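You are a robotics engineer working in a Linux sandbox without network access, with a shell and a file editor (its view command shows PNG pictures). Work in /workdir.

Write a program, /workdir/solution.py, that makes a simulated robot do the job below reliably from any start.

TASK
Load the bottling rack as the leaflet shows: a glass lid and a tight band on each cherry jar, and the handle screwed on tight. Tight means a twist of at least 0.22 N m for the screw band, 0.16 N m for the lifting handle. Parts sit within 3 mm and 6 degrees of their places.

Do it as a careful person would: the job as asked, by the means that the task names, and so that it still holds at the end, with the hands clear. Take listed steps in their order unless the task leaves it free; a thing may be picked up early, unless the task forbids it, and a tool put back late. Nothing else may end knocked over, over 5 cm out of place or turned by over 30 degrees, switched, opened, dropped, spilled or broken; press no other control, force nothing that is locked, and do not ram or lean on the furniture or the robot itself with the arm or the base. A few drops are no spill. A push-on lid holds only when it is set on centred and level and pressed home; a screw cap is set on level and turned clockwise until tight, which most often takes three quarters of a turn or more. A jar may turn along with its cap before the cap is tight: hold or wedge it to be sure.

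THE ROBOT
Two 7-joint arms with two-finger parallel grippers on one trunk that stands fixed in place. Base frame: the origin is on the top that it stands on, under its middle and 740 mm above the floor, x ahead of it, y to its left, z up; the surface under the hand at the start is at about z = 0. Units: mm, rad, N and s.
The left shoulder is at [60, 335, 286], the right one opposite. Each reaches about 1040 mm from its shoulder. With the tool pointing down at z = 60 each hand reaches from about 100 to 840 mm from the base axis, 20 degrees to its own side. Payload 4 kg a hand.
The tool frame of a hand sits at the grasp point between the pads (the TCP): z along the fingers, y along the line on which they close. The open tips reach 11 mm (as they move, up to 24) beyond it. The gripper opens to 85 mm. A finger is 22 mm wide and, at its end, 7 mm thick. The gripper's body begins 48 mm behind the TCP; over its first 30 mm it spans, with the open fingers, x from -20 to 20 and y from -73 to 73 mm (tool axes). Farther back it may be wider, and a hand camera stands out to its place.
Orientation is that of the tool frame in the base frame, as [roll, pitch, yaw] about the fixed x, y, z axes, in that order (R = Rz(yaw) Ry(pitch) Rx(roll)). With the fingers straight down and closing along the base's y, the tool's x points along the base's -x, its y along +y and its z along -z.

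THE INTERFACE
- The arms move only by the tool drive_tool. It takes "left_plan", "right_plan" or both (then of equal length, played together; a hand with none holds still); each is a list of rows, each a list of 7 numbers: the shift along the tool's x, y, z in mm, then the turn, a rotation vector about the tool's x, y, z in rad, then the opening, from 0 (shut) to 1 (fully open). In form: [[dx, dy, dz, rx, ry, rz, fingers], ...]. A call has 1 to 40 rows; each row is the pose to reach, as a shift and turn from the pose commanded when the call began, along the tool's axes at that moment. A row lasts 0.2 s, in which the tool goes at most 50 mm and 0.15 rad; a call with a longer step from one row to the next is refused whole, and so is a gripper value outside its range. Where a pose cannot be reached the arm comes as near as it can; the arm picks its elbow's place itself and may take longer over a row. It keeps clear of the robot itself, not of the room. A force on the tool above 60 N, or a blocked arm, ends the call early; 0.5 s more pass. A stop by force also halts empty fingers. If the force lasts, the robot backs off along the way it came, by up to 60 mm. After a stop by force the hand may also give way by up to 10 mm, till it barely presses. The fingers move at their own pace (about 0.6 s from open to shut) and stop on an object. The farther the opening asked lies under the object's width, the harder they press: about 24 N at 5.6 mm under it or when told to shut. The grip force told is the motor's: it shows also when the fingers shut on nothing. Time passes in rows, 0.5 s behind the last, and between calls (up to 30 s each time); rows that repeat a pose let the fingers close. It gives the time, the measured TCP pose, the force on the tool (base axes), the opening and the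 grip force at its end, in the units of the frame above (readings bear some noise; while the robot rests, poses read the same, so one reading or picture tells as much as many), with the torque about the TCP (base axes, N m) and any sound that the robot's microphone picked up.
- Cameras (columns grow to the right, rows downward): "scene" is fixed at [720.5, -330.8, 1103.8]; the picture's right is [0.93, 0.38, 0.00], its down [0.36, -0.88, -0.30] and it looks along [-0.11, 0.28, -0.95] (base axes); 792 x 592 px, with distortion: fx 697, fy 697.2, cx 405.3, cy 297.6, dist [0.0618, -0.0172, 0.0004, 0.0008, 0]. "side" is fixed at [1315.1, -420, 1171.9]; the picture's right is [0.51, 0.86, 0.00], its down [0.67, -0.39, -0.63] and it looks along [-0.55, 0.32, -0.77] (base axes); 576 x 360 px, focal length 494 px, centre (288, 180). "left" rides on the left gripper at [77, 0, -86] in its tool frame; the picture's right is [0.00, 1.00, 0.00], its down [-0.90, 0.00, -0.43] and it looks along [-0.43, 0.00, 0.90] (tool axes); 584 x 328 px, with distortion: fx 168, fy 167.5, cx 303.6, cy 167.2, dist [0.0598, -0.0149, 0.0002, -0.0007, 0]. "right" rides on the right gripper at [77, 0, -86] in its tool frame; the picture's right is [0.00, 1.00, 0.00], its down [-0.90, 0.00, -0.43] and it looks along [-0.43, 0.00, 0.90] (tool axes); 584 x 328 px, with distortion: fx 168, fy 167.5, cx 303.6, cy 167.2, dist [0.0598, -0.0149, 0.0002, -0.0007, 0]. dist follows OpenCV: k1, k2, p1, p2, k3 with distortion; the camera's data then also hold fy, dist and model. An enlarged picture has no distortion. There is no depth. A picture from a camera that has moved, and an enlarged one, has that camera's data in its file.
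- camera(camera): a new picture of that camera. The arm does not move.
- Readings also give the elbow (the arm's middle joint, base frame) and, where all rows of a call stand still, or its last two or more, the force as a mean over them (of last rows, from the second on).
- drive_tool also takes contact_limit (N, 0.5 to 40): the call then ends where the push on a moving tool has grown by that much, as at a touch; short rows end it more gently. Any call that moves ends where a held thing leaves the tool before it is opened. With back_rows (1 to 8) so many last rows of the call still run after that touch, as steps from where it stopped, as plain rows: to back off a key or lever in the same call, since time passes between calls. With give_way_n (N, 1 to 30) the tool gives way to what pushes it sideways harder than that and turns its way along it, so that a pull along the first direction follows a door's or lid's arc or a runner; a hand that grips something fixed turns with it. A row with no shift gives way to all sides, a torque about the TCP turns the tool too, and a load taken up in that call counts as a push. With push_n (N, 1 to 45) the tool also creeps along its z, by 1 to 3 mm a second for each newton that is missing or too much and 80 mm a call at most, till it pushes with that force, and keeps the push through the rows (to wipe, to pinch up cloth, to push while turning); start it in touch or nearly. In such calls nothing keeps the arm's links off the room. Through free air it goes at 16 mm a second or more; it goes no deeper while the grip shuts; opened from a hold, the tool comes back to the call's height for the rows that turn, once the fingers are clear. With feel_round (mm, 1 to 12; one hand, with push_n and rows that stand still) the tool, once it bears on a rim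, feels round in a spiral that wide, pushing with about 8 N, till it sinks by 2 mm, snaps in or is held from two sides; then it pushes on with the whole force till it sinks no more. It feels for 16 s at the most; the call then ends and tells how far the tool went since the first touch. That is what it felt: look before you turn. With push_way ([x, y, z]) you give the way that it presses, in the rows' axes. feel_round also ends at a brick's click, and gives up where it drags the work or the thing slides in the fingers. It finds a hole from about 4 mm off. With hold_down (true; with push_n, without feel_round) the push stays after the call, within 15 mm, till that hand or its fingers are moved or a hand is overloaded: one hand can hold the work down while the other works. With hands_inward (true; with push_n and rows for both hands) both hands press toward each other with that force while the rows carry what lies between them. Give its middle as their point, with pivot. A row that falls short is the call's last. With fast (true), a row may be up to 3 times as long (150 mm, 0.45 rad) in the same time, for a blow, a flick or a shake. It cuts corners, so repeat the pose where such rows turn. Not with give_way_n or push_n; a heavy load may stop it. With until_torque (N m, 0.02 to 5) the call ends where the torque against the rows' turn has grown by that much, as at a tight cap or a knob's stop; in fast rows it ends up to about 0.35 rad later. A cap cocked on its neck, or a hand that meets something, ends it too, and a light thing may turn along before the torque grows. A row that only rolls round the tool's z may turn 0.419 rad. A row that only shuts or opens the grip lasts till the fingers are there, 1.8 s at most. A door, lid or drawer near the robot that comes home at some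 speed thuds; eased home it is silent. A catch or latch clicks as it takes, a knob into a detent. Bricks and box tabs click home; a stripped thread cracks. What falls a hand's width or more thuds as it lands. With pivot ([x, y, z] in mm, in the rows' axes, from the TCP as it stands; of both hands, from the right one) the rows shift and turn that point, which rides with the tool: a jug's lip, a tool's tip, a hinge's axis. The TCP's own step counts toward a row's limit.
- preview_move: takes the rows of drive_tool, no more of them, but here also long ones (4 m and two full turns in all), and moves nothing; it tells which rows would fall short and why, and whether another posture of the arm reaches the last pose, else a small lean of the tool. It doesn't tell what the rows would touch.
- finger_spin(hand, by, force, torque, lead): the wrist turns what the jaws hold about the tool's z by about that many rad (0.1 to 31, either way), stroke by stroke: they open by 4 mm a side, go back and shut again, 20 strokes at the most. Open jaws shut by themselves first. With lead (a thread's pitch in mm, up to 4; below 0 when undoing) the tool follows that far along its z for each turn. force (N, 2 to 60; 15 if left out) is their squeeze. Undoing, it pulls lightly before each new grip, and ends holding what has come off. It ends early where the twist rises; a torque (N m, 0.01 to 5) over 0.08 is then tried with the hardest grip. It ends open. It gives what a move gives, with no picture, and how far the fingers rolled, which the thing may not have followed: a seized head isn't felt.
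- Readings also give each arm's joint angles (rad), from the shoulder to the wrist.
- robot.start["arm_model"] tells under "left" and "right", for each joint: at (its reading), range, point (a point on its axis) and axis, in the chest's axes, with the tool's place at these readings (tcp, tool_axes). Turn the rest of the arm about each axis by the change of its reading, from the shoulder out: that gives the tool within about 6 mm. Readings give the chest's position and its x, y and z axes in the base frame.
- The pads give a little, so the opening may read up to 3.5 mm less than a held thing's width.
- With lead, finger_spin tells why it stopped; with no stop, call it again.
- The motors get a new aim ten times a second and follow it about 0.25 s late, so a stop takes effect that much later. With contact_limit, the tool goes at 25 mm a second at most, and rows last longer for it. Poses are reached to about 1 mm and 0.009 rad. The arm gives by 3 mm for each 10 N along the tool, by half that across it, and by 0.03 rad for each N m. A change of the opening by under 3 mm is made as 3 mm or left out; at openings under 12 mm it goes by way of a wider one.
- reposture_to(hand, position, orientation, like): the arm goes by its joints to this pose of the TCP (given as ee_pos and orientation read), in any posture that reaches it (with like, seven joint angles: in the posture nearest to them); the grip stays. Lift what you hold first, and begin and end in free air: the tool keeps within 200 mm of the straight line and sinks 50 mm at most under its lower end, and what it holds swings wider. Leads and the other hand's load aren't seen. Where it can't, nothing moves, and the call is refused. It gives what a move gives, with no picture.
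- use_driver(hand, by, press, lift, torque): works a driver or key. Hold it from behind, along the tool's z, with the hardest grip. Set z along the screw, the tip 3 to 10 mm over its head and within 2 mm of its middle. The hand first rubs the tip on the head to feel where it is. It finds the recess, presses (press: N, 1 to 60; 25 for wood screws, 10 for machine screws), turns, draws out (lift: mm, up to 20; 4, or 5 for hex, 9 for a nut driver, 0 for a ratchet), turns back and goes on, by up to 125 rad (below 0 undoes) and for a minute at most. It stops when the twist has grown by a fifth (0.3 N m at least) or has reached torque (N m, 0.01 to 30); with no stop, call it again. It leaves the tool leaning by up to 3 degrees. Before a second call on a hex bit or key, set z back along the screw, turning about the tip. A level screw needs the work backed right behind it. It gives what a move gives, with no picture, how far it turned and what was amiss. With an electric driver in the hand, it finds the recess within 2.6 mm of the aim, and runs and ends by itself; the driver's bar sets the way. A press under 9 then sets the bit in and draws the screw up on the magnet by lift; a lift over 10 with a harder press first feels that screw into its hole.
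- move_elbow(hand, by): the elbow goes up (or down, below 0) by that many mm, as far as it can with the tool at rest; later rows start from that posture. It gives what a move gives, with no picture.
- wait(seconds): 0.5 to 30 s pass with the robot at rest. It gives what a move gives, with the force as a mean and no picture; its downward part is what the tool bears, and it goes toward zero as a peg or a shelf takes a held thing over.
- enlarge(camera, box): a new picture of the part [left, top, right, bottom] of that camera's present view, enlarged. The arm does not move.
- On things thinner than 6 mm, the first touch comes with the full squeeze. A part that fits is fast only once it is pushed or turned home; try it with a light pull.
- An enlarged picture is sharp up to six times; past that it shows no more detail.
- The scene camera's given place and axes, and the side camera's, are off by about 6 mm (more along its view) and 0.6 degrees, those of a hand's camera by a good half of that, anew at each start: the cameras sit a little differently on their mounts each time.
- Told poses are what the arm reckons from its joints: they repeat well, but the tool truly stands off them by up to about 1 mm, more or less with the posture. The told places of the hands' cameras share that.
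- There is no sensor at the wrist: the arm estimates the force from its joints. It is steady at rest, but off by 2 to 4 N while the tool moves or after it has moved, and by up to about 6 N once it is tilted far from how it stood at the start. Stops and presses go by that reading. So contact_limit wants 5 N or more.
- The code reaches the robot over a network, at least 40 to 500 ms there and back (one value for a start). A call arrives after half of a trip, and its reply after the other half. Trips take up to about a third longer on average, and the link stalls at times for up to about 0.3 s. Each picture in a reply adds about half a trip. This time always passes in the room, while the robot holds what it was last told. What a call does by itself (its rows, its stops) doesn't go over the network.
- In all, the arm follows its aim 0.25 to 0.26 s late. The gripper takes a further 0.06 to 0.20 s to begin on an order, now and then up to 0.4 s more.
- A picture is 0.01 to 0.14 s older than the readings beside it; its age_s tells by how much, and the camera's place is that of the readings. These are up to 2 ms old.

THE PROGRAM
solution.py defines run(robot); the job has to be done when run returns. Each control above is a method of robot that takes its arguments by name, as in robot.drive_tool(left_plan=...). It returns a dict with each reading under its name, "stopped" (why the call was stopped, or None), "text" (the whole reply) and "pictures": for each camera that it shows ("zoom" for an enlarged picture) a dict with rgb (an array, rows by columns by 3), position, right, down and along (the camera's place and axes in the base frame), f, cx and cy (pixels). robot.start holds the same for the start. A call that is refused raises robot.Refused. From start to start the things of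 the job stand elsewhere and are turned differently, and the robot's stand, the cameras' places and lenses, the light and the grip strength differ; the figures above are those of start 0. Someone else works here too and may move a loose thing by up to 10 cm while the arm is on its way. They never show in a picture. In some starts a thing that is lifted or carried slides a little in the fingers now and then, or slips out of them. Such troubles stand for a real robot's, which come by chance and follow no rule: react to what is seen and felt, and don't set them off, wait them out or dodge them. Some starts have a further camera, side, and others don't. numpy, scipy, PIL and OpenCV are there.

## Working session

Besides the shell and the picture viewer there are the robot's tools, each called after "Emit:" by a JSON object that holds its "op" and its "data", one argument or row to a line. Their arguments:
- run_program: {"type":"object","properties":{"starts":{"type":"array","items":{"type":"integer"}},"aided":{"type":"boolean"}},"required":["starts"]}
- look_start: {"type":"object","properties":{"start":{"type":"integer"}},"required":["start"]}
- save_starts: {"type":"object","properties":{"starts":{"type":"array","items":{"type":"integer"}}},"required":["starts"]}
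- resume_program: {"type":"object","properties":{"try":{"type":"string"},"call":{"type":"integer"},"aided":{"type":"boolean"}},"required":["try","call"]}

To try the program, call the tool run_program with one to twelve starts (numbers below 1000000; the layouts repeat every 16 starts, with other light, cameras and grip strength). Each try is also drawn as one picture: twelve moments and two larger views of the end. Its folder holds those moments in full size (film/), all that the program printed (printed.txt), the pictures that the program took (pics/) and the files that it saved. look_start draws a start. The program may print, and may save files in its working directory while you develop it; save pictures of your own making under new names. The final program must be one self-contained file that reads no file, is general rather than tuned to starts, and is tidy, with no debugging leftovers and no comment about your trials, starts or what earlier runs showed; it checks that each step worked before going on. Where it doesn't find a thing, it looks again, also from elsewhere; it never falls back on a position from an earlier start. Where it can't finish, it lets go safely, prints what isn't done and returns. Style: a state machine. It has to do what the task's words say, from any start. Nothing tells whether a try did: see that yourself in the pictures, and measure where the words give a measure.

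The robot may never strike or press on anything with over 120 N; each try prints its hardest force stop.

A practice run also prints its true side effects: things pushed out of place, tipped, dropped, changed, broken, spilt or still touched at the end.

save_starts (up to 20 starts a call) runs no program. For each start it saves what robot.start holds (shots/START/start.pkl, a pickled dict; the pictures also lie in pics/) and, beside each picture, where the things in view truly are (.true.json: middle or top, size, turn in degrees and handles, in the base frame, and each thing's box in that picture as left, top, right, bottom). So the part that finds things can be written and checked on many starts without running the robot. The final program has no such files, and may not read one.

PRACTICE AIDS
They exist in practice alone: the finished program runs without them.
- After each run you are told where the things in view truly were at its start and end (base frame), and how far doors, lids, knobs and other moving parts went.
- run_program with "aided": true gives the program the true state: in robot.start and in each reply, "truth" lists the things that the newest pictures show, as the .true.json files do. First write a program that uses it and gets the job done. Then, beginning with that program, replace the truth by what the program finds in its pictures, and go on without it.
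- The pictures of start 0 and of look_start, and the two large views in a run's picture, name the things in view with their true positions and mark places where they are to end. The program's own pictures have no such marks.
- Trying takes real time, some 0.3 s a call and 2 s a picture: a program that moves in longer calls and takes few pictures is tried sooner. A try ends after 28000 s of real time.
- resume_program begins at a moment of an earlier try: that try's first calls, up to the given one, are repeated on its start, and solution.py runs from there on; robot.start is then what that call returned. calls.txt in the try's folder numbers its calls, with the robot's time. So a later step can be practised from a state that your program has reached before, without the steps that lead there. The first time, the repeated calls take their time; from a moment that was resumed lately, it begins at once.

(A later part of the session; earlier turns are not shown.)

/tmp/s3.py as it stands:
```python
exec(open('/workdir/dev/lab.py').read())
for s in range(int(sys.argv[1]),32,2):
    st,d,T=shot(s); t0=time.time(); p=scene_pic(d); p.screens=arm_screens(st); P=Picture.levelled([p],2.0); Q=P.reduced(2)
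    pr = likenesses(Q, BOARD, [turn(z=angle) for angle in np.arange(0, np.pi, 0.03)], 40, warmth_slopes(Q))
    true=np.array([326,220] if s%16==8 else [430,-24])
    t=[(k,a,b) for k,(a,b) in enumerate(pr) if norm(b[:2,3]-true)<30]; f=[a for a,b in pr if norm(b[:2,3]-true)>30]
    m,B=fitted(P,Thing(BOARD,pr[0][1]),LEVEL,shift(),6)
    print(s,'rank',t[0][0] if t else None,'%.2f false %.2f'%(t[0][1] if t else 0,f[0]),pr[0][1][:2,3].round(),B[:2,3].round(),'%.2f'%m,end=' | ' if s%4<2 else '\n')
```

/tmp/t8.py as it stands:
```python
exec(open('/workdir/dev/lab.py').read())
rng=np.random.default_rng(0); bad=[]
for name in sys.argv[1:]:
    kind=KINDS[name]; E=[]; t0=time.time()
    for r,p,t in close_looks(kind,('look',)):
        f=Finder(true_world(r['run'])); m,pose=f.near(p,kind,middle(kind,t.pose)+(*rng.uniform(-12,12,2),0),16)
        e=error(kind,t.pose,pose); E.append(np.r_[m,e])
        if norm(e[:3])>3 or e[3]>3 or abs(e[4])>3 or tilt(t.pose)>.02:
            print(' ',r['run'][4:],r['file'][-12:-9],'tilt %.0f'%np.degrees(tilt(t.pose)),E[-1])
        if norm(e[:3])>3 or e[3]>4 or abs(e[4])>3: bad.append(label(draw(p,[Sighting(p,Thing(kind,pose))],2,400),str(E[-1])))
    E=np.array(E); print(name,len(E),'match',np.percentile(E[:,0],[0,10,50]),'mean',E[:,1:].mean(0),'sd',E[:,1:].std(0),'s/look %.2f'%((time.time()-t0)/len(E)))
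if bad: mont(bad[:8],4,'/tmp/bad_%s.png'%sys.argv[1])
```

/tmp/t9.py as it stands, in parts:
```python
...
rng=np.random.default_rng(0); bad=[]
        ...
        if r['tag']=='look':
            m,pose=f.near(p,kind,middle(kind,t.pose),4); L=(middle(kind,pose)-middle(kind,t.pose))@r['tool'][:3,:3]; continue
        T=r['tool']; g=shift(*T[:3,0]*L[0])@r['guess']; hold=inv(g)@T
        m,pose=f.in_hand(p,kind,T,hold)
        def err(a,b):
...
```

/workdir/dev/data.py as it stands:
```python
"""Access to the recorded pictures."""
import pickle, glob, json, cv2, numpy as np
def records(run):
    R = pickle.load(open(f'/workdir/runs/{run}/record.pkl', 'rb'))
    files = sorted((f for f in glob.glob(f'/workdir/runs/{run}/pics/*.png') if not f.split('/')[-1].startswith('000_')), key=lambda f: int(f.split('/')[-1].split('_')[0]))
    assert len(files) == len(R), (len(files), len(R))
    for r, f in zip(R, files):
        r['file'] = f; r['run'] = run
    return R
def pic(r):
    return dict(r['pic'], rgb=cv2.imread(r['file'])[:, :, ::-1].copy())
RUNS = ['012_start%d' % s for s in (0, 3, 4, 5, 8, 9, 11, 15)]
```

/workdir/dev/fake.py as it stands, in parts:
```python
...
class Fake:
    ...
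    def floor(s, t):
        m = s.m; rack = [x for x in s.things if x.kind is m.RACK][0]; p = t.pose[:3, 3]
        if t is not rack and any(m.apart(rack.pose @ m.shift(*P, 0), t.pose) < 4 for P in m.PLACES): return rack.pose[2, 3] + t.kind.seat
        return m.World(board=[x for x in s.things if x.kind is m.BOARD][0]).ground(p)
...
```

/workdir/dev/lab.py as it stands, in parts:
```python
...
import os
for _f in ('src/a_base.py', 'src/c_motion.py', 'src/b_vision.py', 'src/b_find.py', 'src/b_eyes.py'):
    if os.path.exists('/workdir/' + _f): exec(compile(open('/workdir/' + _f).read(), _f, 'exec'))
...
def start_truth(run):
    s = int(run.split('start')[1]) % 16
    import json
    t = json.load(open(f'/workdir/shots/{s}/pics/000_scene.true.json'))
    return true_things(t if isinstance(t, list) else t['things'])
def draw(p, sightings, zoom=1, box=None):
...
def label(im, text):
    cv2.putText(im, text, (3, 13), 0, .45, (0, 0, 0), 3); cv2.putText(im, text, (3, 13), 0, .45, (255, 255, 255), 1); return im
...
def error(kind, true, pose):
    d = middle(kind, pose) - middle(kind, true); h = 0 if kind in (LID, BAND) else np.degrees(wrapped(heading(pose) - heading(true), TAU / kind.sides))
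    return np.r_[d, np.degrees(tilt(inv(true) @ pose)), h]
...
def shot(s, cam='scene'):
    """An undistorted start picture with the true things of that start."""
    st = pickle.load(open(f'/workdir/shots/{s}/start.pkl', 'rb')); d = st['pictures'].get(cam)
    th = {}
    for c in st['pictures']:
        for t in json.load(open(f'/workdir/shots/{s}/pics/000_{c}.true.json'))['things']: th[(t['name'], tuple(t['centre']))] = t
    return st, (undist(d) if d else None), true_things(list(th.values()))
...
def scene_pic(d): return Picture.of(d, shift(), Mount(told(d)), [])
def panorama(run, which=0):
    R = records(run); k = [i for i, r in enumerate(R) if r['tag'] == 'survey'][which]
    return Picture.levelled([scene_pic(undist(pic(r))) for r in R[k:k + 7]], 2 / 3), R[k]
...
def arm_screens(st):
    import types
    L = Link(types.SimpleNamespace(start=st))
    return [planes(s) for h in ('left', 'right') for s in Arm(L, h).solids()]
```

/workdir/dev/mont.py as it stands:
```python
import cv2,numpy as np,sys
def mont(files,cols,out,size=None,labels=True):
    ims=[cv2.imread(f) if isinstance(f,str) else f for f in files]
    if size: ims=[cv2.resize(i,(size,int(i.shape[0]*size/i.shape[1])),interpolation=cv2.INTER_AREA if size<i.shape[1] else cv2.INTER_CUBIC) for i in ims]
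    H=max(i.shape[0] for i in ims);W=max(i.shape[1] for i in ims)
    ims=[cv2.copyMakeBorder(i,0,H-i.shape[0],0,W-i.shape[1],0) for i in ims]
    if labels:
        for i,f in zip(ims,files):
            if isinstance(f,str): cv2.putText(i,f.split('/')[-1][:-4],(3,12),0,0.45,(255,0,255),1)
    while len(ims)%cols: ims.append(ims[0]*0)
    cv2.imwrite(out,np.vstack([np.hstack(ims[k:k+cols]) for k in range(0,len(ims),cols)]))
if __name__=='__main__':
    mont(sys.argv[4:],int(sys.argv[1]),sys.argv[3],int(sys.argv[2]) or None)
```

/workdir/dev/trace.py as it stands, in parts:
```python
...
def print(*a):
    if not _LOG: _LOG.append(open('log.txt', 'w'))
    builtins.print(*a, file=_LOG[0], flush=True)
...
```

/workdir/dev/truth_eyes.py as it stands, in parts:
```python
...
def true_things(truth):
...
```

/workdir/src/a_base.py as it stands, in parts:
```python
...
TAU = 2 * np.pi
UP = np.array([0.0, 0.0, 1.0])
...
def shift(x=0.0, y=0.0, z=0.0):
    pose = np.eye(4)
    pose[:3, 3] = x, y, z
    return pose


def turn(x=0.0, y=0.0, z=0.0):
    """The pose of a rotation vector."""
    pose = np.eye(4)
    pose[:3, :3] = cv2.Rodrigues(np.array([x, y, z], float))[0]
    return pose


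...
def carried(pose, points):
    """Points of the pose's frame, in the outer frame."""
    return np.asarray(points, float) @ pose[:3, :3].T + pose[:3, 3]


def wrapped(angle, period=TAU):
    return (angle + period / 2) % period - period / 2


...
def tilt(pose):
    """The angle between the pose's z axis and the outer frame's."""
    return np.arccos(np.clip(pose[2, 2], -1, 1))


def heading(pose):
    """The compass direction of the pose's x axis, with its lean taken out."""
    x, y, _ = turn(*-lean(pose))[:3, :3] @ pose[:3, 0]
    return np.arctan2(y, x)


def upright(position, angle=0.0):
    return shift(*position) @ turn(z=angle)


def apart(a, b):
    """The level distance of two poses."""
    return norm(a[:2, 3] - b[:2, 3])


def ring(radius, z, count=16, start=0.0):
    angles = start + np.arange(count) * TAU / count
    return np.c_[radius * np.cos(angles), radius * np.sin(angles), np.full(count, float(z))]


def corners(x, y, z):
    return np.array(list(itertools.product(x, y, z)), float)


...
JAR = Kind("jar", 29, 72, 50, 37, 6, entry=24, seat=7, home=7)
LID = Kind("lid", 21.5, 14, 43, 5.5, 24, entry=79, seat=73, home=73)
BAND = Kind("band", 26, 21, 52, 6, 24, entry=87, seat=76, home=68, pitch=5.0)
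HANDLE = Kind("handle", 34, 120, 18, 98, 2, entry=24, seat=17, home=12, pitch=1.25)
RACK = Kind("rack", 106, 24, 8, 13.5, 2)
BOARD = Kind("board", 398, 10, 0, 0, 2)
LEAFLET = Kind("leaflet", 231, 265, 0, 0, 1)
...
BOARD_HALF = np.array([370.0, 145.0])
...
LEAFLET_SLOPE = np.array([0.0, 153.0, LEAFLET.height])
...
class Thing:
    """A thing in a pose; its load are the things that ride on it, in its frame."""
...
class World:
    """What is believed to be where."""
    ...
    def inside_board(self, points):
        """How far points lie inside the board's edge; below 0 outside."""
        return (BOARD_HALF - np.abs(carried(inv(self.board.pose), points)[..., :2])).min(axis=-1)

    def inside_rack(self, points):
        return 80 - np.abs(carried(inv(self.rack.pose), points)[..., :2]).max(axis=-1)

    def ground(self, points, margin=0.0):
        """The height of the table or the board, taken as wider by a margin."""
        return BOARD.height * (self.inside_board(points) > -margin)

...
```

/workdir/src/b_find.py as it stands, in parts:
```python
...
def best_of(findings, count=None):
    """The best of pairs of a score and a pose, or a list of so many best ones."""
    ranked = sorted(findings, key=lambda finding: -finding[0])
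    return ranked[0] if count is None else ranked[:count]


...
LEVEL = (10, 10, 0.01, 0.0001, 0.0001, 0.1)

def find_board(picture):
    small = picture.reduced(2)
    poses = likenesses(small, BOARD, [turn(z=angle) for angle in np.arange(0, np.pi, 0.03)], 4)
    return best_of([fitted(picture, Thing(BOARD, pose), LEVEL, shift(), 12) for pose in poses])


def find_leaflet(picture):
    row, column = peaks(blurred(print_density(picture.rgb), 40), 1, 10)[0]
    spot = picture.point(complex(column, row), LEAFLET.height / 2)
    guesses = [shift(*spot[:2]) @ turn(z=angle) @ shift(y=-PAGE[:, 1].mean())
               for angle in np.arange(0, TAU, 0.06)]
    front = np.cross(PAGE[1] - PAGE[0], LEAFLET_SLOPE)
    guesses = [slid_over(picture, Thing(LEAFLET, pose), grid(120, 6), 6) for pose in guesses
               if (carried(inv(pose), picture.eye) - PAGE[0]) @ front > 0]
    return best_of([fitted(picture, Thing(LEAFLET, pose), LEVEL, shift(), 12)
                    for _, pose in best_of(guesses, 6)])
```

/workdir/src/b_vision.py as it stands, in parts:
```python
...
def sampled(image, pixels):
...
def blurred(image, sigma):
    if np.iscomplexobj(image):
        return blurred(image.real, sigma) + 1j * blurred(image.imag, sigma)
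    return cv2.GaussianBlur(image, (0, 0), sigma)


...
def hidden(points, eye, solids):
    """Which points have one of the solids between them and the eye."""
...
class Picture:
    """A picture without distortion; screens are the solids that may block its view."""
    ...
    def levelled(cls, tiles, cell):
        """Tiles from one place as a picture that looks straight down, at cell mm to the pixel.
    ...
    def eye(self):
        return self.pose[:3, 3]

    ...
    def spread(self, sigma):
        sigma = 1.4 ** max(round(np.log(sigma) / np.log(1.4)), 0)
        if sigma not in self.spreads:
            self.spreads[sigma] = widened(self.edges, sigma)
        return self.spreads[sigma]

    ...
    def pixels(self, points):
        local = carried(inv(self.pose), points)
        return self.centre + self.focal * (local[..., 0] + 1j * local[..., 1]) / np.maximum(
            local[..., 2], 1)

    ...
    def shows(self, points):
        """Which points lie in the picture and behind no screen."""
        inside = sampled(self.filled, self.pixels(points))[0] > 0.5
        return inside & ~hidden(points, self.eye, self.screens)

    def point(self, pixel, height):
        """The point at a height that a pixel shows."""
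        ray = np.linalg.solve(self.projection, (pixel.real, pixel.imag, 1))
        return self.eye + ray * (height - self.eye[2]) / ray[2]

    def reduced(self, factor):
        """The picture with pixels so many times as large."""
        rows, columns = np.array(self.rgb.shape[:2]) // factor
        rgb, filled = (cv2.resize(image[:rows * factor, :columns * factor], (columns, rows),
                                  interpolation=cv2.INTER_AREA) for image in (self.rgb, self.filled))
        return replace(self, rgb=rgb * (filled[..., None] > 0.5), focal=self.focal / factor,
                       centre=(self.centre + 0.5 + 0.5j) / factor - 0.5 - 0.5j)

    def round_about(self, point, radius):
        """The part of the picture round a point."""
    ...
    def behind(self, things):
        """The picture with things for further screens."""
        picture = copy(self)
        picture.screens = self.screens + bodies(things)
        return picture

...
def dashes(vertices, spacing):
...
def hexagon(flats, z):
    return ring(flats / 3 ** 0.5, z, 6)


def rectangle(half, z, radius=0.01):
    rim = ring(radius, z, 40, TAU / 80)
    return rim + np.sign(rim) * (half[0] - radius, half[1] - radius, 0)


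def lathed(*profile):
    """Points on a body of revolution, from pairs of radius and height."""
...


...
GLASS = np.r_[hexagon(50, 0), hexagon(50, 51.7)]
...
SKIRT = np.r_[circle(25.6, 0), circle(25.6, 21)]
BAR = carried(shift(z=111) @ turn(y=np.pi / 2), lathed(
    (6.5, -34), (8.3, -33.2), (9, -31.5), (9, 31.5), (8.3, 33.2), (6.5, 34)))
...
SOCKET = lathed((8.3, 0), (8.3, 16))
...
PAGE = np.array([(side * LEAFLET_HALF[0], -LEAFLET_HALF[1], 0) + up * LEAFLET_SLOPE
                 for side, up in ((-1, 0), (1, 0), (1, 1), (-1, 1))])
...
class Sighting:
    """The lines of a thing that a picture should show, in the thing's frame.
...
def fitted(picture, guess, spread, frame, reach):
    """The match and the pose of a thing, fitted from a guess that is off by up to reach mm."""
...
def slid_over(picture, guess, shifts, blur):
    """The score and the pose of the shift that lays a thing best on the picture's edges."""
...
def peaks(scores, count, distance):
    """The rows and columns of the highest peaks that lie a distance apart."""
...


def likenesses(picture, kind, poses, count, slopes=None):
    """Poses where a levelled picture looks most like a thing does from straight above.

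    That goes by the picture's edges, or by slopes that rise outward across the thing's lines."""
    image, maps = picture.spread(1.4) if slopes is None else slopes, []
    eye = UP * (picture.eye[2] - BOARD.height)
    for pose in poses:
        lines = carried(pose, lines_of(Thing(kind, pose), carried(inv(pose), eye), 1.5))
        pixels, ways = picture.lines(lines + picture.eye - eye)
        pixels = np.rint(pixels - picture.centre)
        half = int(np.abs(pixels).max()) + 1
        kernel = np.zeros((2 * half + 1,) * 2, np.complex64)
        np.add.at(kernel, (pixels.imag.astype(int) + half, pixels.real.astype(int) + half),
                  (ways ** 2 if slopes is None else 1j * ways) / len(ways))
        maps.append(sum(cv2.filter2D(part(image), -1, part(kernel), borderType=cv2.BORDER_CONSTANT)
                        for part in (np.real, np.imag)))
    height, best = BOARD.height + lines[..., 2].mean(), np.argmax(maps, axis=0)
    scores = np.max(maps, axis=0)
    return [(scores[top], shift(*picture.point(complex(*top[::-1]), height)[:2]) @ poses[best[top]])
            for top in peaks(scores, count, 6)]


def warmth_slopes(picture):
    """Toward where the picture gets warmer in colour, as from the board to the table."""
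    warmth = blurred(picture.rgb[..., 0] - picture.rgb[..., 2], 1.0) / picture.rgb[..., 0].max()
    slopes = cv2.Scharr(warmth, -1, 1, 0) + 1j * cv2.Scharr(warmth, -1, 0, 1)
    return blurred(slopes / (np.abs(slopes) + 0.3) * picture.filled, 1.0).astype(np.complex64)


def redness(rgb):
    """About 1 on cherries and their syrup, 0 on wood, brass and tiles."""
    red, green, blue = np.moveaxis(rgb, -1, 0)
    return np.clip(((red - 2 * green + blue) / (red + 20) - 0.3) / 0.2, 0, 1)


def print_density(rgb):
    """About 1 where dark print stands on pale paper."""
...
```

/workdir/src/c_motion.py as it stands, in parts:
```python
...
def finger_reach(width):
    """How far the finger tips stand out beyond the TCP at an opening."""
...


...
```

View /tmp/m.png

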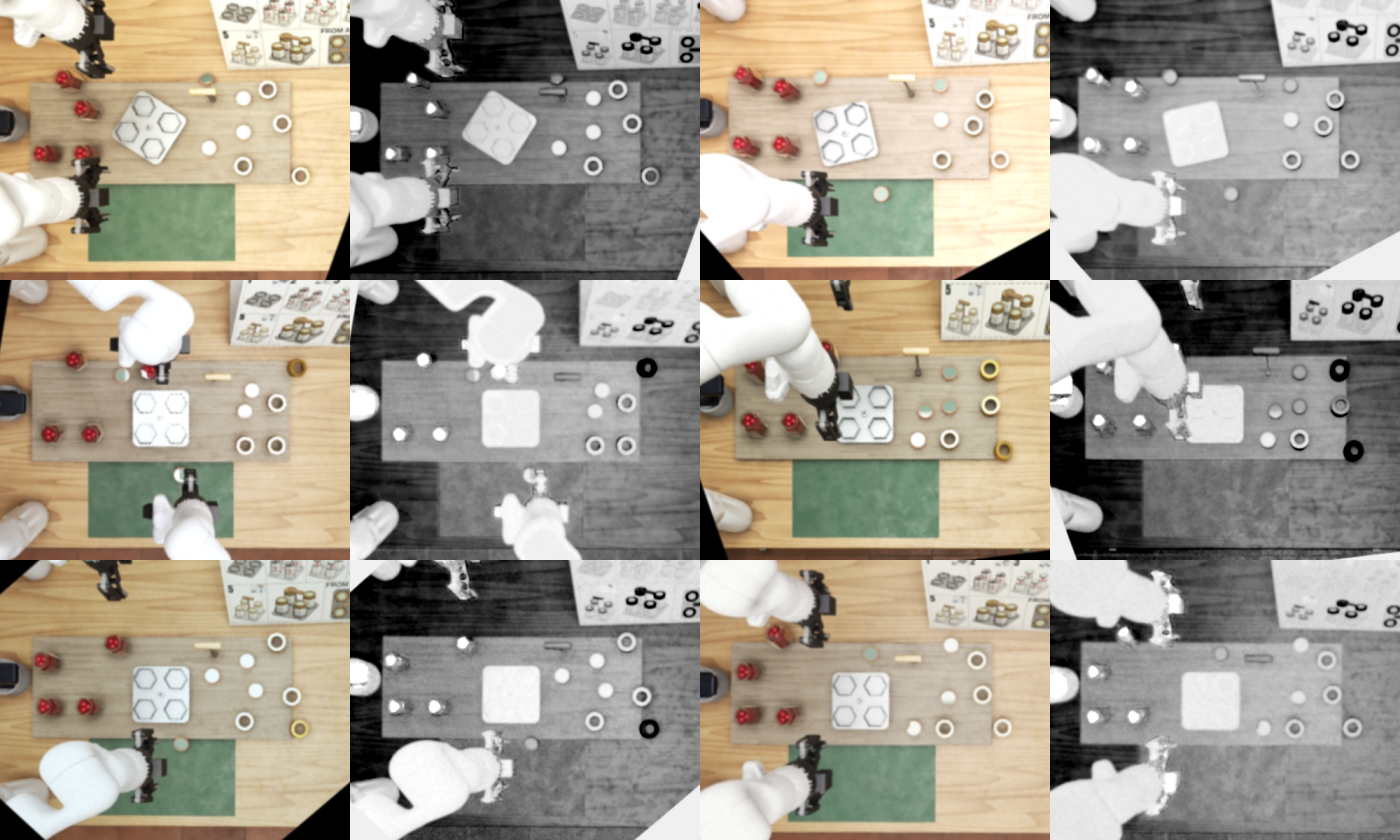

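```bash
cd /workdir && python3 - <<'E'
p='src/b_vision.py'; s=open(p).read()
a=s.index('def warmth_slopes'); b=s.index('def redness')
s=s[:a]+'''def yellowing(picture):
    """Slopes toward where the picture gets yellower, as from the board to the table."""
    _, green, blue = np.moveaxis(np.log(blurred(picture.rgb, 1.0) + 5), -1, 0)
    slopes = cv2.Scharr(green - blue, -1, 1, 0) + 1j * cv2.Scharr(green - blue, -1, 0, 1)
    return blurred(slopes / (np.abs(slopes) + 0.3) * picture.filled, 1.0).astype(np.complex64)


'''+s[b:]
s=s.replace('''        ray = np.linalg.solve(self.projection, (pixel.real, pixel.imag, 1))
        return self.eye + ray * (height - self.eye[2]) / ray[2]
''','''        ray = np.stack([pixel.real, pixel.imag, np.ones(np.shape(pixel))], -1)
        ray = ray @ inv(self.projection).T
        return self.eye + ray * (height - self.eye[2]) / ray[..., 2:]

    def blanked(self):
        """A levelled picture with black where screens hide the table."""
        rows, columns = np.indices(self.rgb.shape[:2])[:, 2::4, 2::4]
        points = self.point((columns + 1j * rows).ravel(), BOARD.height)
        clear = ~hidden(points, self.eye, self.screens).reshape(rows.shape)
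        clear = cv2.resize(clear.astype(np.float32), self.rgb.shape[1::-1]) > 0.5
        return replace(self, rgb=self.rgb * clear[..., None])
''')
open(p,'w').write(s)
E
sed -i 's/warmth_slopes/yellowing/; s/P=Picture.levelled(\[p\],2.0); Q=P.reduced(2)/P=Picture.levelled([p],2.0); ml,L=find_leaflet(P.blanked()); P=P.behind([Thing(LEAFLET,L)]); Q=P.blanked().reduced(2)/; s/B\[:2,3\].round(),.%.2f.%m/B[:2,3].round(),"%.2f"%m,"L %.2f"%ml,L[:2,3].round()/; s/pr\[0\]\[1\]\[:2,3\].round(),B/B/' /tmp/s3.py
export OMP_NUM_THREADS=1; python3 /tmp/s3.py 0 > /tmp/o0 & python3 /tmp/s3.py 1 > /tmp/o1; wait; cat /tmp/o0 /tmp/o1
```

```text
0 rank 0 0.41 false 0.33 [430. -29.] 0.49 L 0.87 [778. 261.] | 2 rank 0 0.47 false 0.32 [417. -26.] 0.45 L 0.89 [830. 252.]
4 rank 0 0.55 false 0.38 [441. -20.] 0.60 L 0.73 [824. 254.] | 6 rank 0 0.47 false 0.34 [445. -13.] 0.56 L 0.65 [866. 287.]
8 rank 0 0.38 false 0.27 [318. 229.] 0.49 L 0.72 [ 600. -148.] | 10 rank 0 0.38 false 0.33 [448. -36.] 0.39 L 0.79 [855. 239.]
12 rank 0 0.37 false 0.31 [434. -22.] 0.54 L 0.78 [835. 255.] | 14 rank 0 0.37 false 0.32 [433. -26.] 0.43 L 0.84 [840. 260.]
16 rank 0 0.37 false 0.29 [430. -28.] 0.42 L 0.67 [763. 247.] | 18 rank 0 0.40 false 0.34 [436. -43.] 0.45 L 0.87 [847. 232.]
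20 rank 0 0.32 false 0.23 [425. -19.] 0.39 L 0.80 [805. 257.] | 22 rank 0 0.44 false 0.37 [446. -19.] 0.67 L 0.86 [875. 276.]
24 rank 0 0.39 false 0.35 [320. 222.] 0.56 L 0.72 [ 604. -155.] | 26 rank 0 0.55 false 0.41 [417. -15.] 0.52 L 0.70 [824. 263.]
28 rank 0 0.41 false 0.33 [433. -33.] 0.51 L 0.81 [837. 255.] | 30 rank 0 0.48 false 0.37 [422. -24.] 0.60 L 0.84 [840. 262.]
1 rank 0 0.46 false 0.31 [437. -21.] 0.50 L 0.65 [840. 259.] | 3 rank 0 0.36 false 0.33 [433. -32.] 0.47 L 0.95 [829. 253.]
5 rank 1 0.37 false 0.37 [701. -20.] 0.46 L 0.81 [842. 261.] | 7 rank 0 0.41 false 0.36 [443. -23.] 0.47 L 0.81 [815. 244.]
9 rank 0 0.39 false 0.31 [434. -32.] 0.50 L 0.81 [840. 248.] | 11 rank 0 0.39 false 0.29 [437. -26.] 0.61 L 0.75 [820. 271.]
13 rank 0 0.36 false 0.29 [443. -22.] 0.40 L 0.73 [846. 257.] | 15 rank 0 0.39 false 0.27 [428. -30.] 0.49 L 0.85 [830. 257.]
17 rank 0 0.55 false 0.43 [423. -26.] 0.56 L 0.88 [821. 246.] | 19 rank 0 0.43 false 0.26 [433. -30.] 0.56 L 0.68 [834. 254.]
21 rank 0 0.37 false 0.34 [418. -35.] 0.54 L 0.79 [831. 253.] | 23 rank 0 0.55 false 0.36 [425. -11.] 0.61 L 0.63 [803. 258.]
25 rank 1 0.42 false 0.45 [706. -16.] 0.56 L 0.83 [829. 270.] | 27 rank 0 0.44 false 0.34 [435.  -5.] 0.49 L 0.87 [838. 288.]
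29 rank 0 0.43 false 0.33 [438. -16.] 0.46 L 0.88 [833. 265.] | 31 rank 0 0.31 false 0.26 [424. -19.] 0.42 L 0.85 [820. 265.]
```

```bash
cd /workdir && cat > /tmp/s5.py <<'E'
exec(open('/workdir/dev/lab.py').read())
M=[]
for s in range(int(sys.argv[1]),32,2):
    st,d,T=shot(s); p=scene_pic(d); p.screens=arm_screens(st); P=Picture.levelled([p],2.0); ml,L=find_leaflet(P.blanked()); Q=P.behind([Thing(LEAFLET,L)]).blanked().reduced(2)
    true=np.array([326,220] if s%16==8 else [430,-24]); row=[]
    for sg,c,s2 in ((1,.3,1),(1,.1,1),(1.5,.1,.7),(2,.1,.5),(1.5,.03,.7),(2,.03,.3)):
        _, green, blue = np.moveaxis(np.log(blurred(Q.rgb, sg) + 5), -1, 0)
        sl = cv2.Scharr(green - blue, -1, 1, 0) + 1j * cv2.Scharr(green - blue, -1, 0, 1)
        sl=blurred(sl / (np.abs(sl) + c) * Q.filled, s2).astype(np.complex64)
        pr = likenesses(Q, BOARD, [turn(z=angle) for angle in np.arange(0, np.pi, 0.03)], 40, sl)
        row.append(max([a for a,b in pr if norm(b[:2,3]-true)<30]+[0])/[a for a,b in pr if norm(b[:2,3]-true)>30][0])
    M.append(row)
print(np.sort(M,0)[:3])
E
export OMP_NUM_THREADS=1; python3 /tmp/s5.py 0 > /tmp/o0 & python3 /tmp/s5.py 1 > /tmp/o1; wait; cat /tmp/o0 /tmp/o1
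```

```text
[[1.12 1.08 1.09 1.1  1.05 1.04]
 [1.16 1.11 1.11 1.11 1.07 1.07]
 [1.16 1.12 1.13 1.14 1.07 1.09]]
[[0.93 0.89 0.88 0.91 0.87 0.88]
 [1.   0.97 0.97 0.99 0.95 0.96]
 [1.08 1.04 1.05 1.08 1.   1.01]]
```

```bash
cd /workdir && cat > /tmp/s5.py <<'E'
exec(open('/workdir/dev/lab.py').read())
M=[]
for s in range(int(sys.argv[1]),32,2):
    st,d,T=shot(s); p=scene_pic(d); p.screens=arm_screens(st); P=Picture.levelled([p],2.0); ml,L=find_leaflet(P.blanked()); Q=P.behind([Thing(LEAFLET,L)]).blanked().reduced(2)
    true=np.array([326,220] if s%16==8 else [430,-24]); row=[]
    pr = likenesses(Q, BOARD, [turn(z=angle) for angle in np.arange(0, np.pi, 0.03)], 12, yellowing(Q))
    _, green, blue = np.moveaxis(np.log(Q.rgb + 5), -1, 0); Y=green-blue
    out=[]
    for _,pose in pr:
        lines=carried(pose,dashes(rectangle(BOARD_HALF,10),8)); mid=lines[:,0]; n=np.cross(lines[:,1]-lines[:,0],UP)
        ok=Q.shows(mid+n*10)&Q.shows(mid-n*10); c=(sampled(Y,Q.pixels(mid+10*n))-sampled(Y,Q.pixels(mid-10*n)))[0][ok]
        pts=carried(pose,corners(np.linspace(-360,360,40),np.linspace(-135,135,15),(10,))); y=sampled(Y,Q.pixels(pts[Q.shows(pts)]))[0]
        out.append((norm(pose[:2,3]-true)<30,np.clip(c/.04,-1,1).sum()/np.sqrt(len(ok)*ok.sum()),np.clip(c/.08,0,1).sum()/np.sqrt(len(ok)*ok.sum()),np.clip(c/.06,0,1).mean(),(y<np.median(sampled(Y,Q.pixels(mid+10*n))[0][ok])-.03).mean()))
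    out=np.array(out,float); M.append(out[out[:,0]==1][:,1:].max(0)/out[out[:,0]==0][:,1:].max(0))
print(np.sort(M,0)[:3])
E
export OMP_NUM_THREADS=1; python3 /tmp/s5.py 0 > /tmp/o0 & python3 /tmp/s5.py 1 > /tmp/o1; wait; cat /tmp/o0 /tmp/o1
```

```text
[[1.04 1.13 1.03 0.93]
 [1.1  1.25 1.06 0.97]
 [1.12 1.27 1.15 1.02]]
[[0.95 1.04 1.02 0.95]
 [1.03 1.19 1.09 0.98]
 [1.07 1.21 1.16 0.98]]
```

```bash
cd /workdir && python3 - <<'E'
p='src/b_vision.py'; s=open(p).read()
a=s.index('def yellowing'); b=s.index('def redness')
s=s[:a]+'''def greyness(rgb):
    """A picture that is bright on the board and dark on the table, the mat and the floor."""
    ratio = rgb[..., 2] / (rgb[..., 1] + 1)
    return np.dstack([255 * np.minimum(ratio, 1) ** 2] * 3)


'''+s[b:]
s=s.replace('''def likenesses(picture, kind, poses, count, slopes=None):
    """Poses where a levelled picture looks most like a thing does from straight above.

    That goes by the picture's edges, or by slopes that rise outward across the thing's lines."""
    image, maps = picture.spread(1.4) if slopes is None else slopes, []
''','''def likenesses(picture, kind, poses, count):
    """Poses where a levelled picture looks most like a thing does from straight above."""
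    edges, maps = picture.spread(1.4), []
''').replace("(ways ** 2 if slopes is None else 1j * ways) / len(ways)","ways ** 2 / len(ways)").replace("cv2.filter2D(part(image)","cv2.filter2D(part(edges)")
s=s.replace('''    scores = np.max(maps, axis=0)
    return [(scores[top], shift(*picture.point(complex(*top[::-1]), height)[:2]) @ poses[best[top]])
            for top in peaks(scores, count, 6)]
''','''    return [shift(*picture.point(complex(*top[::-1]), height)[:2]) @ poses[best[top]]
            for top in peaks(np.max(maps, axis=0), count, 6)]
''')
open(p,'w').write(s)
p='src/b_find.py'; s=open(p).read()
a=s.index('def find_board'); b=s.index('def find_leaflet')
s=s[:a]+'''def find_board(picture):
    """The board stands out by being less yellow than what lies round it."""
    grey = replace(picture, rgb=greyness(picture.rgb))
    small, findings = grey.reduced(2), []
    for pose in likenesses(small, BOARD, [turn(z=a) for a in np.arange(0, np.pi, 0.03)], 20):
        lines = carried(pose, dashes(rectangle(BOARD_HALF, BOARD.height), 8))
        across = 10 * np.cross(lines[:, 1] - lines[:, 0], UP)
        inner, outer = lines[:, 0] - across, lines[:, 0] + across
        shown = small.shows(inner) & small.shows(outer)
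        inner, outer = (sampled(small.rgb, small.pixels(side))[0, :, 0] for side in (inner, outer))
        steps = np.clip((inner / (outer + 1) - 1) / 0.17, 0, 1)
        findings.append((steps @ shown / np.sqrt(len(lines) * max(shown.sum(), 1)), pose))
    score, pose = best_of(findings)
    return score, fitted(grey, Thing(BOARD, pose), LEVEL, shift(), 8)[1], findings


'''+s[b:]
open(p,'w').write(s)
E
cat > /tmp/s5.py <<'E'
exec(open('/workdir/dev/lab.py').read())
for s in range(int(sys.argv[1]),32,2):
    st,d,T=shot(s); p=scene_pic(d); p.screens=arm_screens(st); P=Picture.levelled([p],2.0); ml,L=find_leaflet(P.blanked()); Q=P.behind([Thing(LEAFLET,L)]).blanked()
    true=np.array([326,220] if s%16==8 else [430,-24]); m,B,F=find_board(Q)
    print(s,[k for k,(a,b) in enumerate(F) if norm(b[:2,3]-true)<30][:1],'%.2f %.2f'%(m,max(a for a,b in F if norm(b[:2,3]-true)>30)),B[:2,3].round(),end=' | ' if s%8<6 else '\n')
E
export OMP_NUM_THREADS=1; python3 /tmp/s5.py 0 > /tmp/o0 & python3 /tmp/s5.py 1 > /tmp/o1; wait; cat /tmp/o0 /tmp/o1
```

```text
0 [0] 0.70 0.51 [431. -28.] | 2 [0] 0.78 0.50 [416. -24.] | 4 [0] 0.78 0.50 [440. -20.] | 6 [0] 0.76 0.50 [445. -12.]
8 [3] 0.68 0.48 [319. 230.] | 10 [1] 0.62 0.45 [447. -35.] | 12 [0] 0.63 0.48 [434. -22.] | 14 [0] 0.67 0.52 [433. -24.]
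16 [1] 0.66 0.49 [429. -27.] | 18 [0] 0.71 0.54 [431. -40.] | 20 [1] 0.61 0.41 [429. -17.] | 22 [0] 0.70 0.57 [444. -18.]
24 [0] 0.66 0.60 [321. 222.] | 26 [0] 0.76 0.54 [417. -15.] | 28 [0] 0.68 0.50 [432. -33.] | 30 [0] 0.77 0.54 [425. -23.]
1 [0] 0.73 0.45 [437. -20.] | 3 [0] 0.67 0.54 [432. -30.] | 5 [1] 0.65 0.52 [425. -18.] | 7 [0] 0.68 0.51 [438. -21.]
9 [0] 0.65 0.47 [433. -31.] | 11 [1] 0.72 0.51 [436. -25.] | 13 [1] 0.70 0.54 [445. -18.] | 15 [0] 0.69 0.33 [427. -30.]
17 [0] 0.84 0.60 [422. -26.] | 19 [0] 0.78 0.47 [433. -28.] | 21 [0] 0.68 0.52 [418. -34.] | 23 [0] 0.83 0.55 [424. -11.]
25 [0] 0.68 0.65 [425. -12.] | 27 [0] 0.72 0.54 [434.  -4.] | 29 [0] 0.73 0.52 [438. -16.] | 31 [2] 0.63 0.46 [423. -17.]
```

```bash
cd /workdir && cat > src/b_find.py <<'E'


# ------------------------------------------------------------------------------- finding things

PROPPED = {JAR: (0.17, 0.35), LID: (0.2, 0.4, 0.6), BAND: (0.2, 0.4)}
FALLEN = {JAR: (1.25, np.pi / 2), LID: (np.pi,), BAND: (np.pi / 2, np.pi), HANDLE: (np.pi / 2,)}
LEVEL = (10, 10, 0.01, 0.0001, 0.0001, 0.1)


def middle(kind, pose):
    return carried(pose, (0, 0, kind.height / 2))


def level_frame(kind, pose):
    """Level axes through a thing's middle, in its own frame."""
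    return inv(pose) @ shift(*middle(kind, pose))


def lies_square(pose):
    return abs(wrapped(tilt(pose), np.pi / 2)) < 0.01


def grid(reach, step):
    """Level shifts within a square."""
    row = step * np.arange(-(reach // step), reach // step + 1)
    return corners(row, row, (0,))


@lru_cache(None)
def underside(kind):
    """Points on which a thing may rest."""
    return {JAR: np.r_[GLASS, hexagon(25, 0), ring(21.5, 72)], HANDLE: np.r_[BAR, SOCKET],
            LID: lathed((8, 0), (16.5, 0), (21.5, 6), (21.5, 14)), BAND: SKIRT,
            RACK: corners((-70, 70), (-70, 70), (0,))}[kind]


@lru_cache(None)
def stances(kind, fallen=False):
    """The poses in which a thing may lie on level ground, with its middle over the origin."""
    if fallen:
        poses = [turn(z=way) @ turn(x=angle) @ turn(z=roll) for angle in FALLEN.get(kind, ())
                 for way in np.arange(0, TAU * np.sin(angle).round() + 0.01, 0.27)
                 for roll in ((0, TAU / 6) if kind is JAR else (0,))]
    else:
        rolls = {JAR: np.arange(-4, 4) * TAU / 24, HANDLE: np.arange(-9, 9) * TAU / 36,
                 RACK: np.arange(-22, 23) * TAU / 90}.get(kind, (0,))
        leans = [np.zeros(3)] + [way for angle in PROPPED.get(kind, ())
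                                 for way in ring(angle, 0, int(30 * angle) + 1)]
        poses = [turn(*way) @ turn(z=roll) for way in leans for roll in rolls]
    return [shift(*-middle(kind, pose)[:2], -carried(pose, underside(kind))[:, 2].min()) @ pose
            for pose in poses]


def best_of(findings, count=None):
    """The best of pairs of a score and a pose, or a list of so many best ones."""
    ranked = sorted(findings, key=lambda finding: -finding[0])
    return ranked[:count] if count else ranked[0] if ranked else (0.0, None)


def find_leaflet(picture):
    """The leaflet is the largest patch of print in a levelled picture."""
    front, guesses = np.cross(PAGE[1] - PAGE[0], LEAFLET_SLOPE), []
    for row, column in peaks(blurred(print_density(picture.rgb), 40), 1, 10):
        spot = picture.point(complex(column, row), LEAFLET.height / 2)
        for angle in np.arange(0, TAU, 0.06):
            pose = shift(*spot[:2]) @ turn(z=angle) @ shift(y=-PAGE[:, 1].mean())
            if (carried(inv(pose), picture.eye) - PAGE[0]) @ front > 0:
                guesses.append(slid_over(picture, Thing(LEAFLET, pose), grid(120, 6), 6))
    return best_of([fitted(picture, Thing(LEAFLET, pose), LEVEL, shift(), 12)
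                    for _, pose in best_of(guesses, 6)])


def find_board(picture):
    """The board is less yellow than what lies round it in a levelled picture."""
    grey = replace(picture, rgb=greyness(picture.rgb))
    small, findings = grey.reduced(2), []
    for pose in likenesses(small, BOARD, [turn(z=a) for a in np.arange(0, np.pi, 0.03)], 20):
        lines = carried(pose, dashes(rectangle(BOARD_HALF, BOARD.height), 8))
        across = 10 * np.cross(lines[:, 1] - lines[:, 0], UP)
        inner, outer = lines[:, 0] - across, lines[:, 0] + across
        shown = small.shows(inner) & small.shows(outer)
        inner, outer = (sampled(small.rgb, small.pixels(side))[0, :, 0] for side in (inner, outer))
        steps = np.clip((inner / (outer + 1) - 1) / 0.17, 0, 1)
        findings.append((steps @ shown / np.sqrt(len(lines) * max(shown.sum(), 1)), pose))
    return best_of([(score, fitted(grey, Thing(BOARD, pose), LEVEL, shift(), 8)[1])
                    for score, pose in best_of(findings, 1)])


def find_in_hand(picture, kind, tool, hold):
    """The match and pose of a held thing, which may have slid or swung between the pads."""
    pads, expected = tool @ shift(z=finger_reach(kind.width) - 8), tool @ inv(hold)
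    grip = carried(inv(expected), pads[:3, 3])

    def discounted(score, pose):
        slide = carried(pose, grip) - pads[:3, 3]
        unlikely = (0.03 * norm(slide[:2]) + 0.01 * abs(slide[2]) + 0.03 * max(slide[2], 0)
                    + 0.7 * tilt(inv(expected) @ pose))
        return score / (1 + unlikely), pose

    creeps = corners(np.arange(-3, 3.1, 0.6), (0,), (0,)) @ tool[:3, :3].T
    creeps = (creeps - np.outer(np.arange(-1.5, 14, 0.75), UP)[:, None]).reshape(-1, 3)
    slides = corners(np.arange(-9, 9.1, 0.9), (0,), np.arange(-3, 13, 1.2)) @ tool[:3, :3].T
    guesses = []
    for roll in (0, TAU / 6) if kind is JAR else (0,):
        thing = Thing(kind, expected @ turn(z=roll))
        guesses += [slid_over(picture, thing, part, 0.4) for part in np.array_split(creeps, 4)]
        guesses += [slid_over(picture, Thing(kind, pads @ turn(y=swing) @ inv(pads) @ thing.pose),
                              slides, 0.5) for swing in np.arange(-0.45, 0.46, 0.03)]
    spread = (0.7, 0.3, 0.5, 0.03 if kind is HANDLE else 0.005, 0.015, 0.01)
    return best_of([discounted(*fitted(picture, Thing(kind, pose), spread, inv(pose) @ pads, 0.6))
                    for _, pose in best_of([discounted(*guess) for guess in guesses], 6)])


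class Finder:
    """Finds things that rest on the table or the board."""

    def __init__(self, world):
        self.world = world

    def doubt(self, kind, pose):
        """How much speaks against a thing resting in a pose: it sinks in, floats or would tip."""
        world, points = self.world, carried(pose, underside(kind))
        if kind is not RACK and world.rack and world.inside_rack(points).max() > 0:
            return 0.05
        sunk = (world.ground(points, -4) - points[:, 2]).max()
        afloat = (points[:, 2] - world.ground(points, 4)).min()
        doubt = 0.02 * np.clip(max(sunk, afloat) - 1.5, 0, 10)
        if lies_square(pose):
            return doubt
        straddles = world.ground(points, 4).max() > world.ground(points, -4).min()
        return doubt + (0.03 if straddles else 0.2)

    def near(self, picture, guess, reach, fallen=False):
        """The match and pose of the likeliest thing of a guess's kind within reach of it."""
        kind, point = guess.kind, middle(guess.kind, guess.pose)
        inside, pixel = self.world.inside_board(point), picture.pixels(point)
        picture = picture.round_about(point, max(kind.radius, kind.height / 2) + reach + 25
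                                      + 50 * bool(guess.load))
        pixel, shifts, lying, propped = picture.pixels(point), grid(reach, 2.0), [], []
        for stance in stances(kind, fallen):
            square = lies_square(stance)
            if not (square or fallen or abs(inside) < kind.radius + reach + 10):
                continue
            for level in ([0.0] * int(inside < (reach - 8 if square else 45))
                          + [BOARD.height] * int(inside > (-reach - 8 if square else 45))):
                spot = picture.point(pixel, level + middle(kind, stance)[2])
                pose = upright((*spot[:2], level), heading(guess.pose)) @ stance
                score, pose = slid_over(picture, replace(guess, pose=pose), shifts, 1.2)
                (lying if square else propped).append((score - self.doubt(kind, pose) / 2, pose))
        findings = [fitted(picture, replace(guess, pose=pose), spread, level_frame(kind, pose), 2)
                    for guesses, spread in ((best_of(lying, 3), (4, 4, 0.3, 0.002, 0.002, 0.2)),
                                            (best_of(lying, 1), (4, 4, 1, 0.1, 0.1, 0.2)),
                                            (best_of(propped, 5), (4, 4, 1, 0.1, 0.1, 0.2)))
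                    for _, pose in guesses]
        return best_of([(match - self.doubt(kind, pose), pose) for match, pose in findings])

    def guesses(self, picture, kind):
        """Poses in a levelled picture that are worth a closer look for a kind of part."""
        if kind is JAR:
            tops = peaks(blurred(redness(picture.rgb), 7) - 0.1, 8, 10)
            return [upright((*picture.point(complex(column, row), 50)[:2], BOARD.height))
                    for row, column in tops]
        poses = stances(kind) if kind is HANDLE else [shift()]
        return [shift(z=BOARD.height) @ pose
                for pose in likenesses(picture, kind, poses, 30 if kind is HANDLE else 14)]
E
python3 - <<'E'
p='/workdir/src/b_find.py'; s=open(p).read()
s=s.replace("        inside, pixel = self.world.inside_board(point), picture.pixels(point)\n","        inside = self.world.inside_board(point)\n")
open(p,'w').write(s)
for p in ('/tmp/t8.py','/tmp/t9.py'):
    s=open(p).read()
    s=s.replace("f.near(p,kind,middle(kind,t.pose)+(*rng.uniform(-12,12,2),0),16)","f.near(p,Thing(kind,shift(*rng.uniform(-12,12,2))@t.pose@turn(z=rng.uniform(-.2,.2))),16)").replace("f.near(p,kind,middle(kind,t.pose),4)","f.near(p,t,4)").replace("f.in_hand(","find_in_hand(")
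    open(p,'w').write(s)
E
cat > /tmp/s6.py <<'E'
exec(open('/workdir/dev/lab.py').read())
for run in RUNS[int(sys.argv[1])::2]:
    start_truth(run); t0=time.time(); P,r=panorama(run); T=true_things(r['truth']); w=World(); f=Finder(w)
    w.leaflet=Thing(LEAFLET,find_leaflet(P.reduced(3))[1]); P=P.behind([w.leaflet]); S=P.reduced(3).blanked()
    w.board=Thing(BOARD,find_board(S)[1])
    F=[f.near(P,Thing(RACK,shift(z=10)@p),10) for p in likenesses(S.reduced(2),RACK,stances(RACK)[::2],3)]; w.rack=Thing(RACK,best_of(F)[1])
    tr=[t for t in T if t.kind is RACK][0]; fix=shift(*(tr.pose[:3,3]-w.rack.pose[:3,3]))
    print(run[4:],'rack',np.array([m for m,_ in F]),error(RACK,tr.pose,w.rack.pose),'%.0fs'%(time.time()-t0))
    for kind in (JAR,LID,BAND,HANDLE):
        t0=time.time(); good={}; other=[]; bad=[]; G=f.guesses(S,kind)
        for g in G:
            if w.inside_board(g[:3,3])<-260 or w.inside_rack(g[:3,3])>-5: continue
            m,p=f.near(P,Thing(kind,g),10); c=middle(kind,fix@p); t=min(T,key=lambda t:norm(middle(t.kind,t.pose)-c)+1e3*(t.kind in (BOARD,RACK))); d=norm(middle(t.kind,t.pose)-c)
            if t.kind is kind and d<14: good[t]=max(good.get(t,(0,0)),(round(m,2),round(np.degrees(tilt(inv(t.pose)@p)))))
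            elif d<45: other.append((round(m,2),t.kind.name))
            else: bad.append(round(m,2))
        print('   ',kind.name,*['%.2f(%d)'%g for g in sorted(good.values())],'| on other',*['%.2f %s'%g for g in sorted(other)[::-1][:2]],'| false %.2f'%max(bad+[0]),'%.0fs'%(time.time()-t0))
E
export OMP_NUM_THREADS=1; python3 /tmp/s6.py 0 > /tmp/o0 & python3 /tmp/s6.py 1 > /tmp/o1; wait; cat /tmp/o0 /tmp/o1
```

```text
start0 rack [1.55 0.23 0.67] [ 1.65 -5.59  3.62  0.04  0.23] 4s
    jar 0.73(0) 0.76(0) 0.79(0) 0.86(0) | on other | false 0.00 1s
    lid 0.41(0) 0.59(0) 0.62(1) 0.64(0) | on other 0.40 jar 0.39 jar | false 0.39 1s
    band 0.84(1) 0.89(2) 0.94(0) 0.94(0) | on other 0.40 jar 0.38 jar | false 0.00 1s
    handle 0.69(0) | on other | false 0.34 3s
start4 rack [1.38 0.48 0.52] [11.18  4.63  6.01  0.28 -0.11] 5s
    jar 0.73(0) 0.75(0) 0.81(0) 0.81(0) | on other | false 0.00 1s
    lid 0.31(4) 0.38(0) 0.48(0) 0.58(1) | on other 0.43 jar 0.42 jar | false 0.00 1s
    band 0.95(0) 0.96(0) 0.96(0) 0.96(0) | on other 0.43 jar 0.40 jar | false 0.00 1s
    handle 0.54(0) | on other 0.21 jar | false 0.39 4s
start8 rack [1.5  0.63 0.6 ] [-7.42  8.07 -0.85  0.29 -0.33] 5s
    jar 0.70(0) 0.74(0) 0.74(0) 0.76(0) | on other | false 0.00 1s
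    lid 0.39(0) 0.45(0) 0.46(0) 0.64(0) | on other 0.43 jar 0.42 jar | false 0.00 1s
    band 0.77(2) 0.80(0) 0.80(0) 0.81(0) | on other 0.45 jar 0.36 jar | false 0.00 1s
    handle 0.68(0) | on other | false 0.36 4s
start11 rack [1.57 0.65 0.63] [ 4.66 -1.13 -0.34  0.2   0.5 ] 5s
    jar 0.77(0) 0.78(1) 0.85(0) 0.86(0) | on other | false 0.00 1s
    lid 0.32(0) 0.42(0) 0.43(0) 0.49(0) | on other 0.43 jar 0.43 jar | false 0.00 1s
    band 0.83(0) 0.85(0) 0.86(1) 0.92(0) | on other 0.47 jar 0.38 jar | false 0.00 1s
    handle 0.50(0) | on other 0.15 jar | false 0.39 4s
start3 rack [1.5  0.61 0.2 ] [ 0.02 -5.53 -2.75  0.45  0.41] 4s
    jar 0.71(0) 0.74(0) 0.77(0) 0.78(0) | on other | false 0.00 1s
    lid 0.30(0) 0.31(0) 0.33(0) 0.57(0) | on other 0.42 jar 0.41 jar | false 0.00 1s
    band 0.76(0) 0.80(2) 0.84(0) 0.85(0) | on other 0.38 jar 0.37 jar | false 0.00 1s
    handle 0.54(1) | on other 0.29 jar 0.22 handle | false 0.40 3s
start5 rack [1.54 0.64 0.2 ] [-4.13  6.52 -2.38  0.04  0.47] 5s
    jar 0.62(0) 0.65(0) 0.66(0) 0.75(1) | on other | false 0.00 1s
    lid 0.37(0) 0.58(0) 0.59(0) 0.68(0) | on other 0.38 jar 0.37 jar | false 0.38 1s
    band 0.76(0) 0.80(0) 0.82(0) 0.83(1) | on other 0.33 jar 0.31 lid | false 0.00 1s
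    handle 0.74(0) | on other | false 0.36 2s
start9 rack [1.62 0.68 0.2 ] [ 2.68 -6.78 -0.3   0.35 -0.26] 5s
    jar 0.60(1) 0.69(0) 0.80(0) 0.81(0) | on other | false 0.00 1s
    lid 0.31(0) 0.32(0) 0.33(0) 0.60(0) | on other 0.39 jar 0.37 jar | false 0.35 1s
    band 0.79(6) 0.80(0) 0.84(0) 0.87(0) | on other 0.40 jar 0.38 jar | false 0.00 1s
    handle 0.38(0) | on other 0.31 handle 0.28 jar | false 0.34 4s
start15 rack [1.59 0.62 0.54] [-4.88 -6.62 -0.42  0.82  0.71] 6s
    jar 0.66(0) 0.70(0) 0.72(0) 0.75(0) | on other | false 0.00 1s
    lid 0.34(0) 0.35(0) 0.43(5) 0.46(0) | on other 0.44 jar 0.41 jar | false 0.00 1s
    band 0.70(14) 0.73(2) 0.77(0) 0.89(0) | on other 0.43 jar 0.42 jar | false 0.00 1s
    handle | on other 0.30 handle 0.29 handle | false 0.37 4s
```

```bash
cd /workdir && cat > /tmp/s7.py <<'E'
exec(open('/workdir/dev/lab.py').read())
ims=[]; W={}
for run in RUNS:
    start_truth(run); P,r=panorama(run); T=true_things(r['truth']); w=World(); f=Finder(w)
    w.leaflet=Thing(LEAFLET,find_leaflet(P.reduced(3))[1]); P=P.behind([w.leaflet]); S=P.reduced(3).blanked()
    w.board=Thing(BOARD,find_board(S)[1])
    F=[f.near(P,Thing(RACK,shift(z=10)@p),10) for p in likenesses(S.reduced(2),RACK,stances(RACK)[::2],1)]; w.rack=Thing(RACK,best_of(F)[1]); W[run]=(w.leaflet.pose,w.board.pose,w.rack.pose)
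    t=[t for t in T if t.kind is HANDLE][0]; m,p=f.near(P,t,18); Q=P.round_about(middle(HANDLE,p),110)
    ims.append(label(draw(Q,[Sighting(Q,Thing(HANDLE,p))],2,230),run[4:]+' %.2f'%m))
    F=[f.near(P,Thing(HANDLE,g),10) for g in f.guesses(S,HANDLE) if w.inside_board(g[:3,3])>-260 and w.inside_rack(g[:3,3])<-5 and apart(g,p)>40]
    m,p=best_of(F); Q=P.round_about(middle(HANDLE,p),110)
    ims.append(label(draw(Q,[Sighting(Q,Thing(HANDLE,p))],2,230),'false %.2f'%m))
mont(ims,6,'/tmp/m.png'); pickle.dump(W,open('/tmp/W.pkl','wb'))
E
OMP_NUM_THREADS=1 python3 /tmp/s7.py
```

```text
(no output)
```

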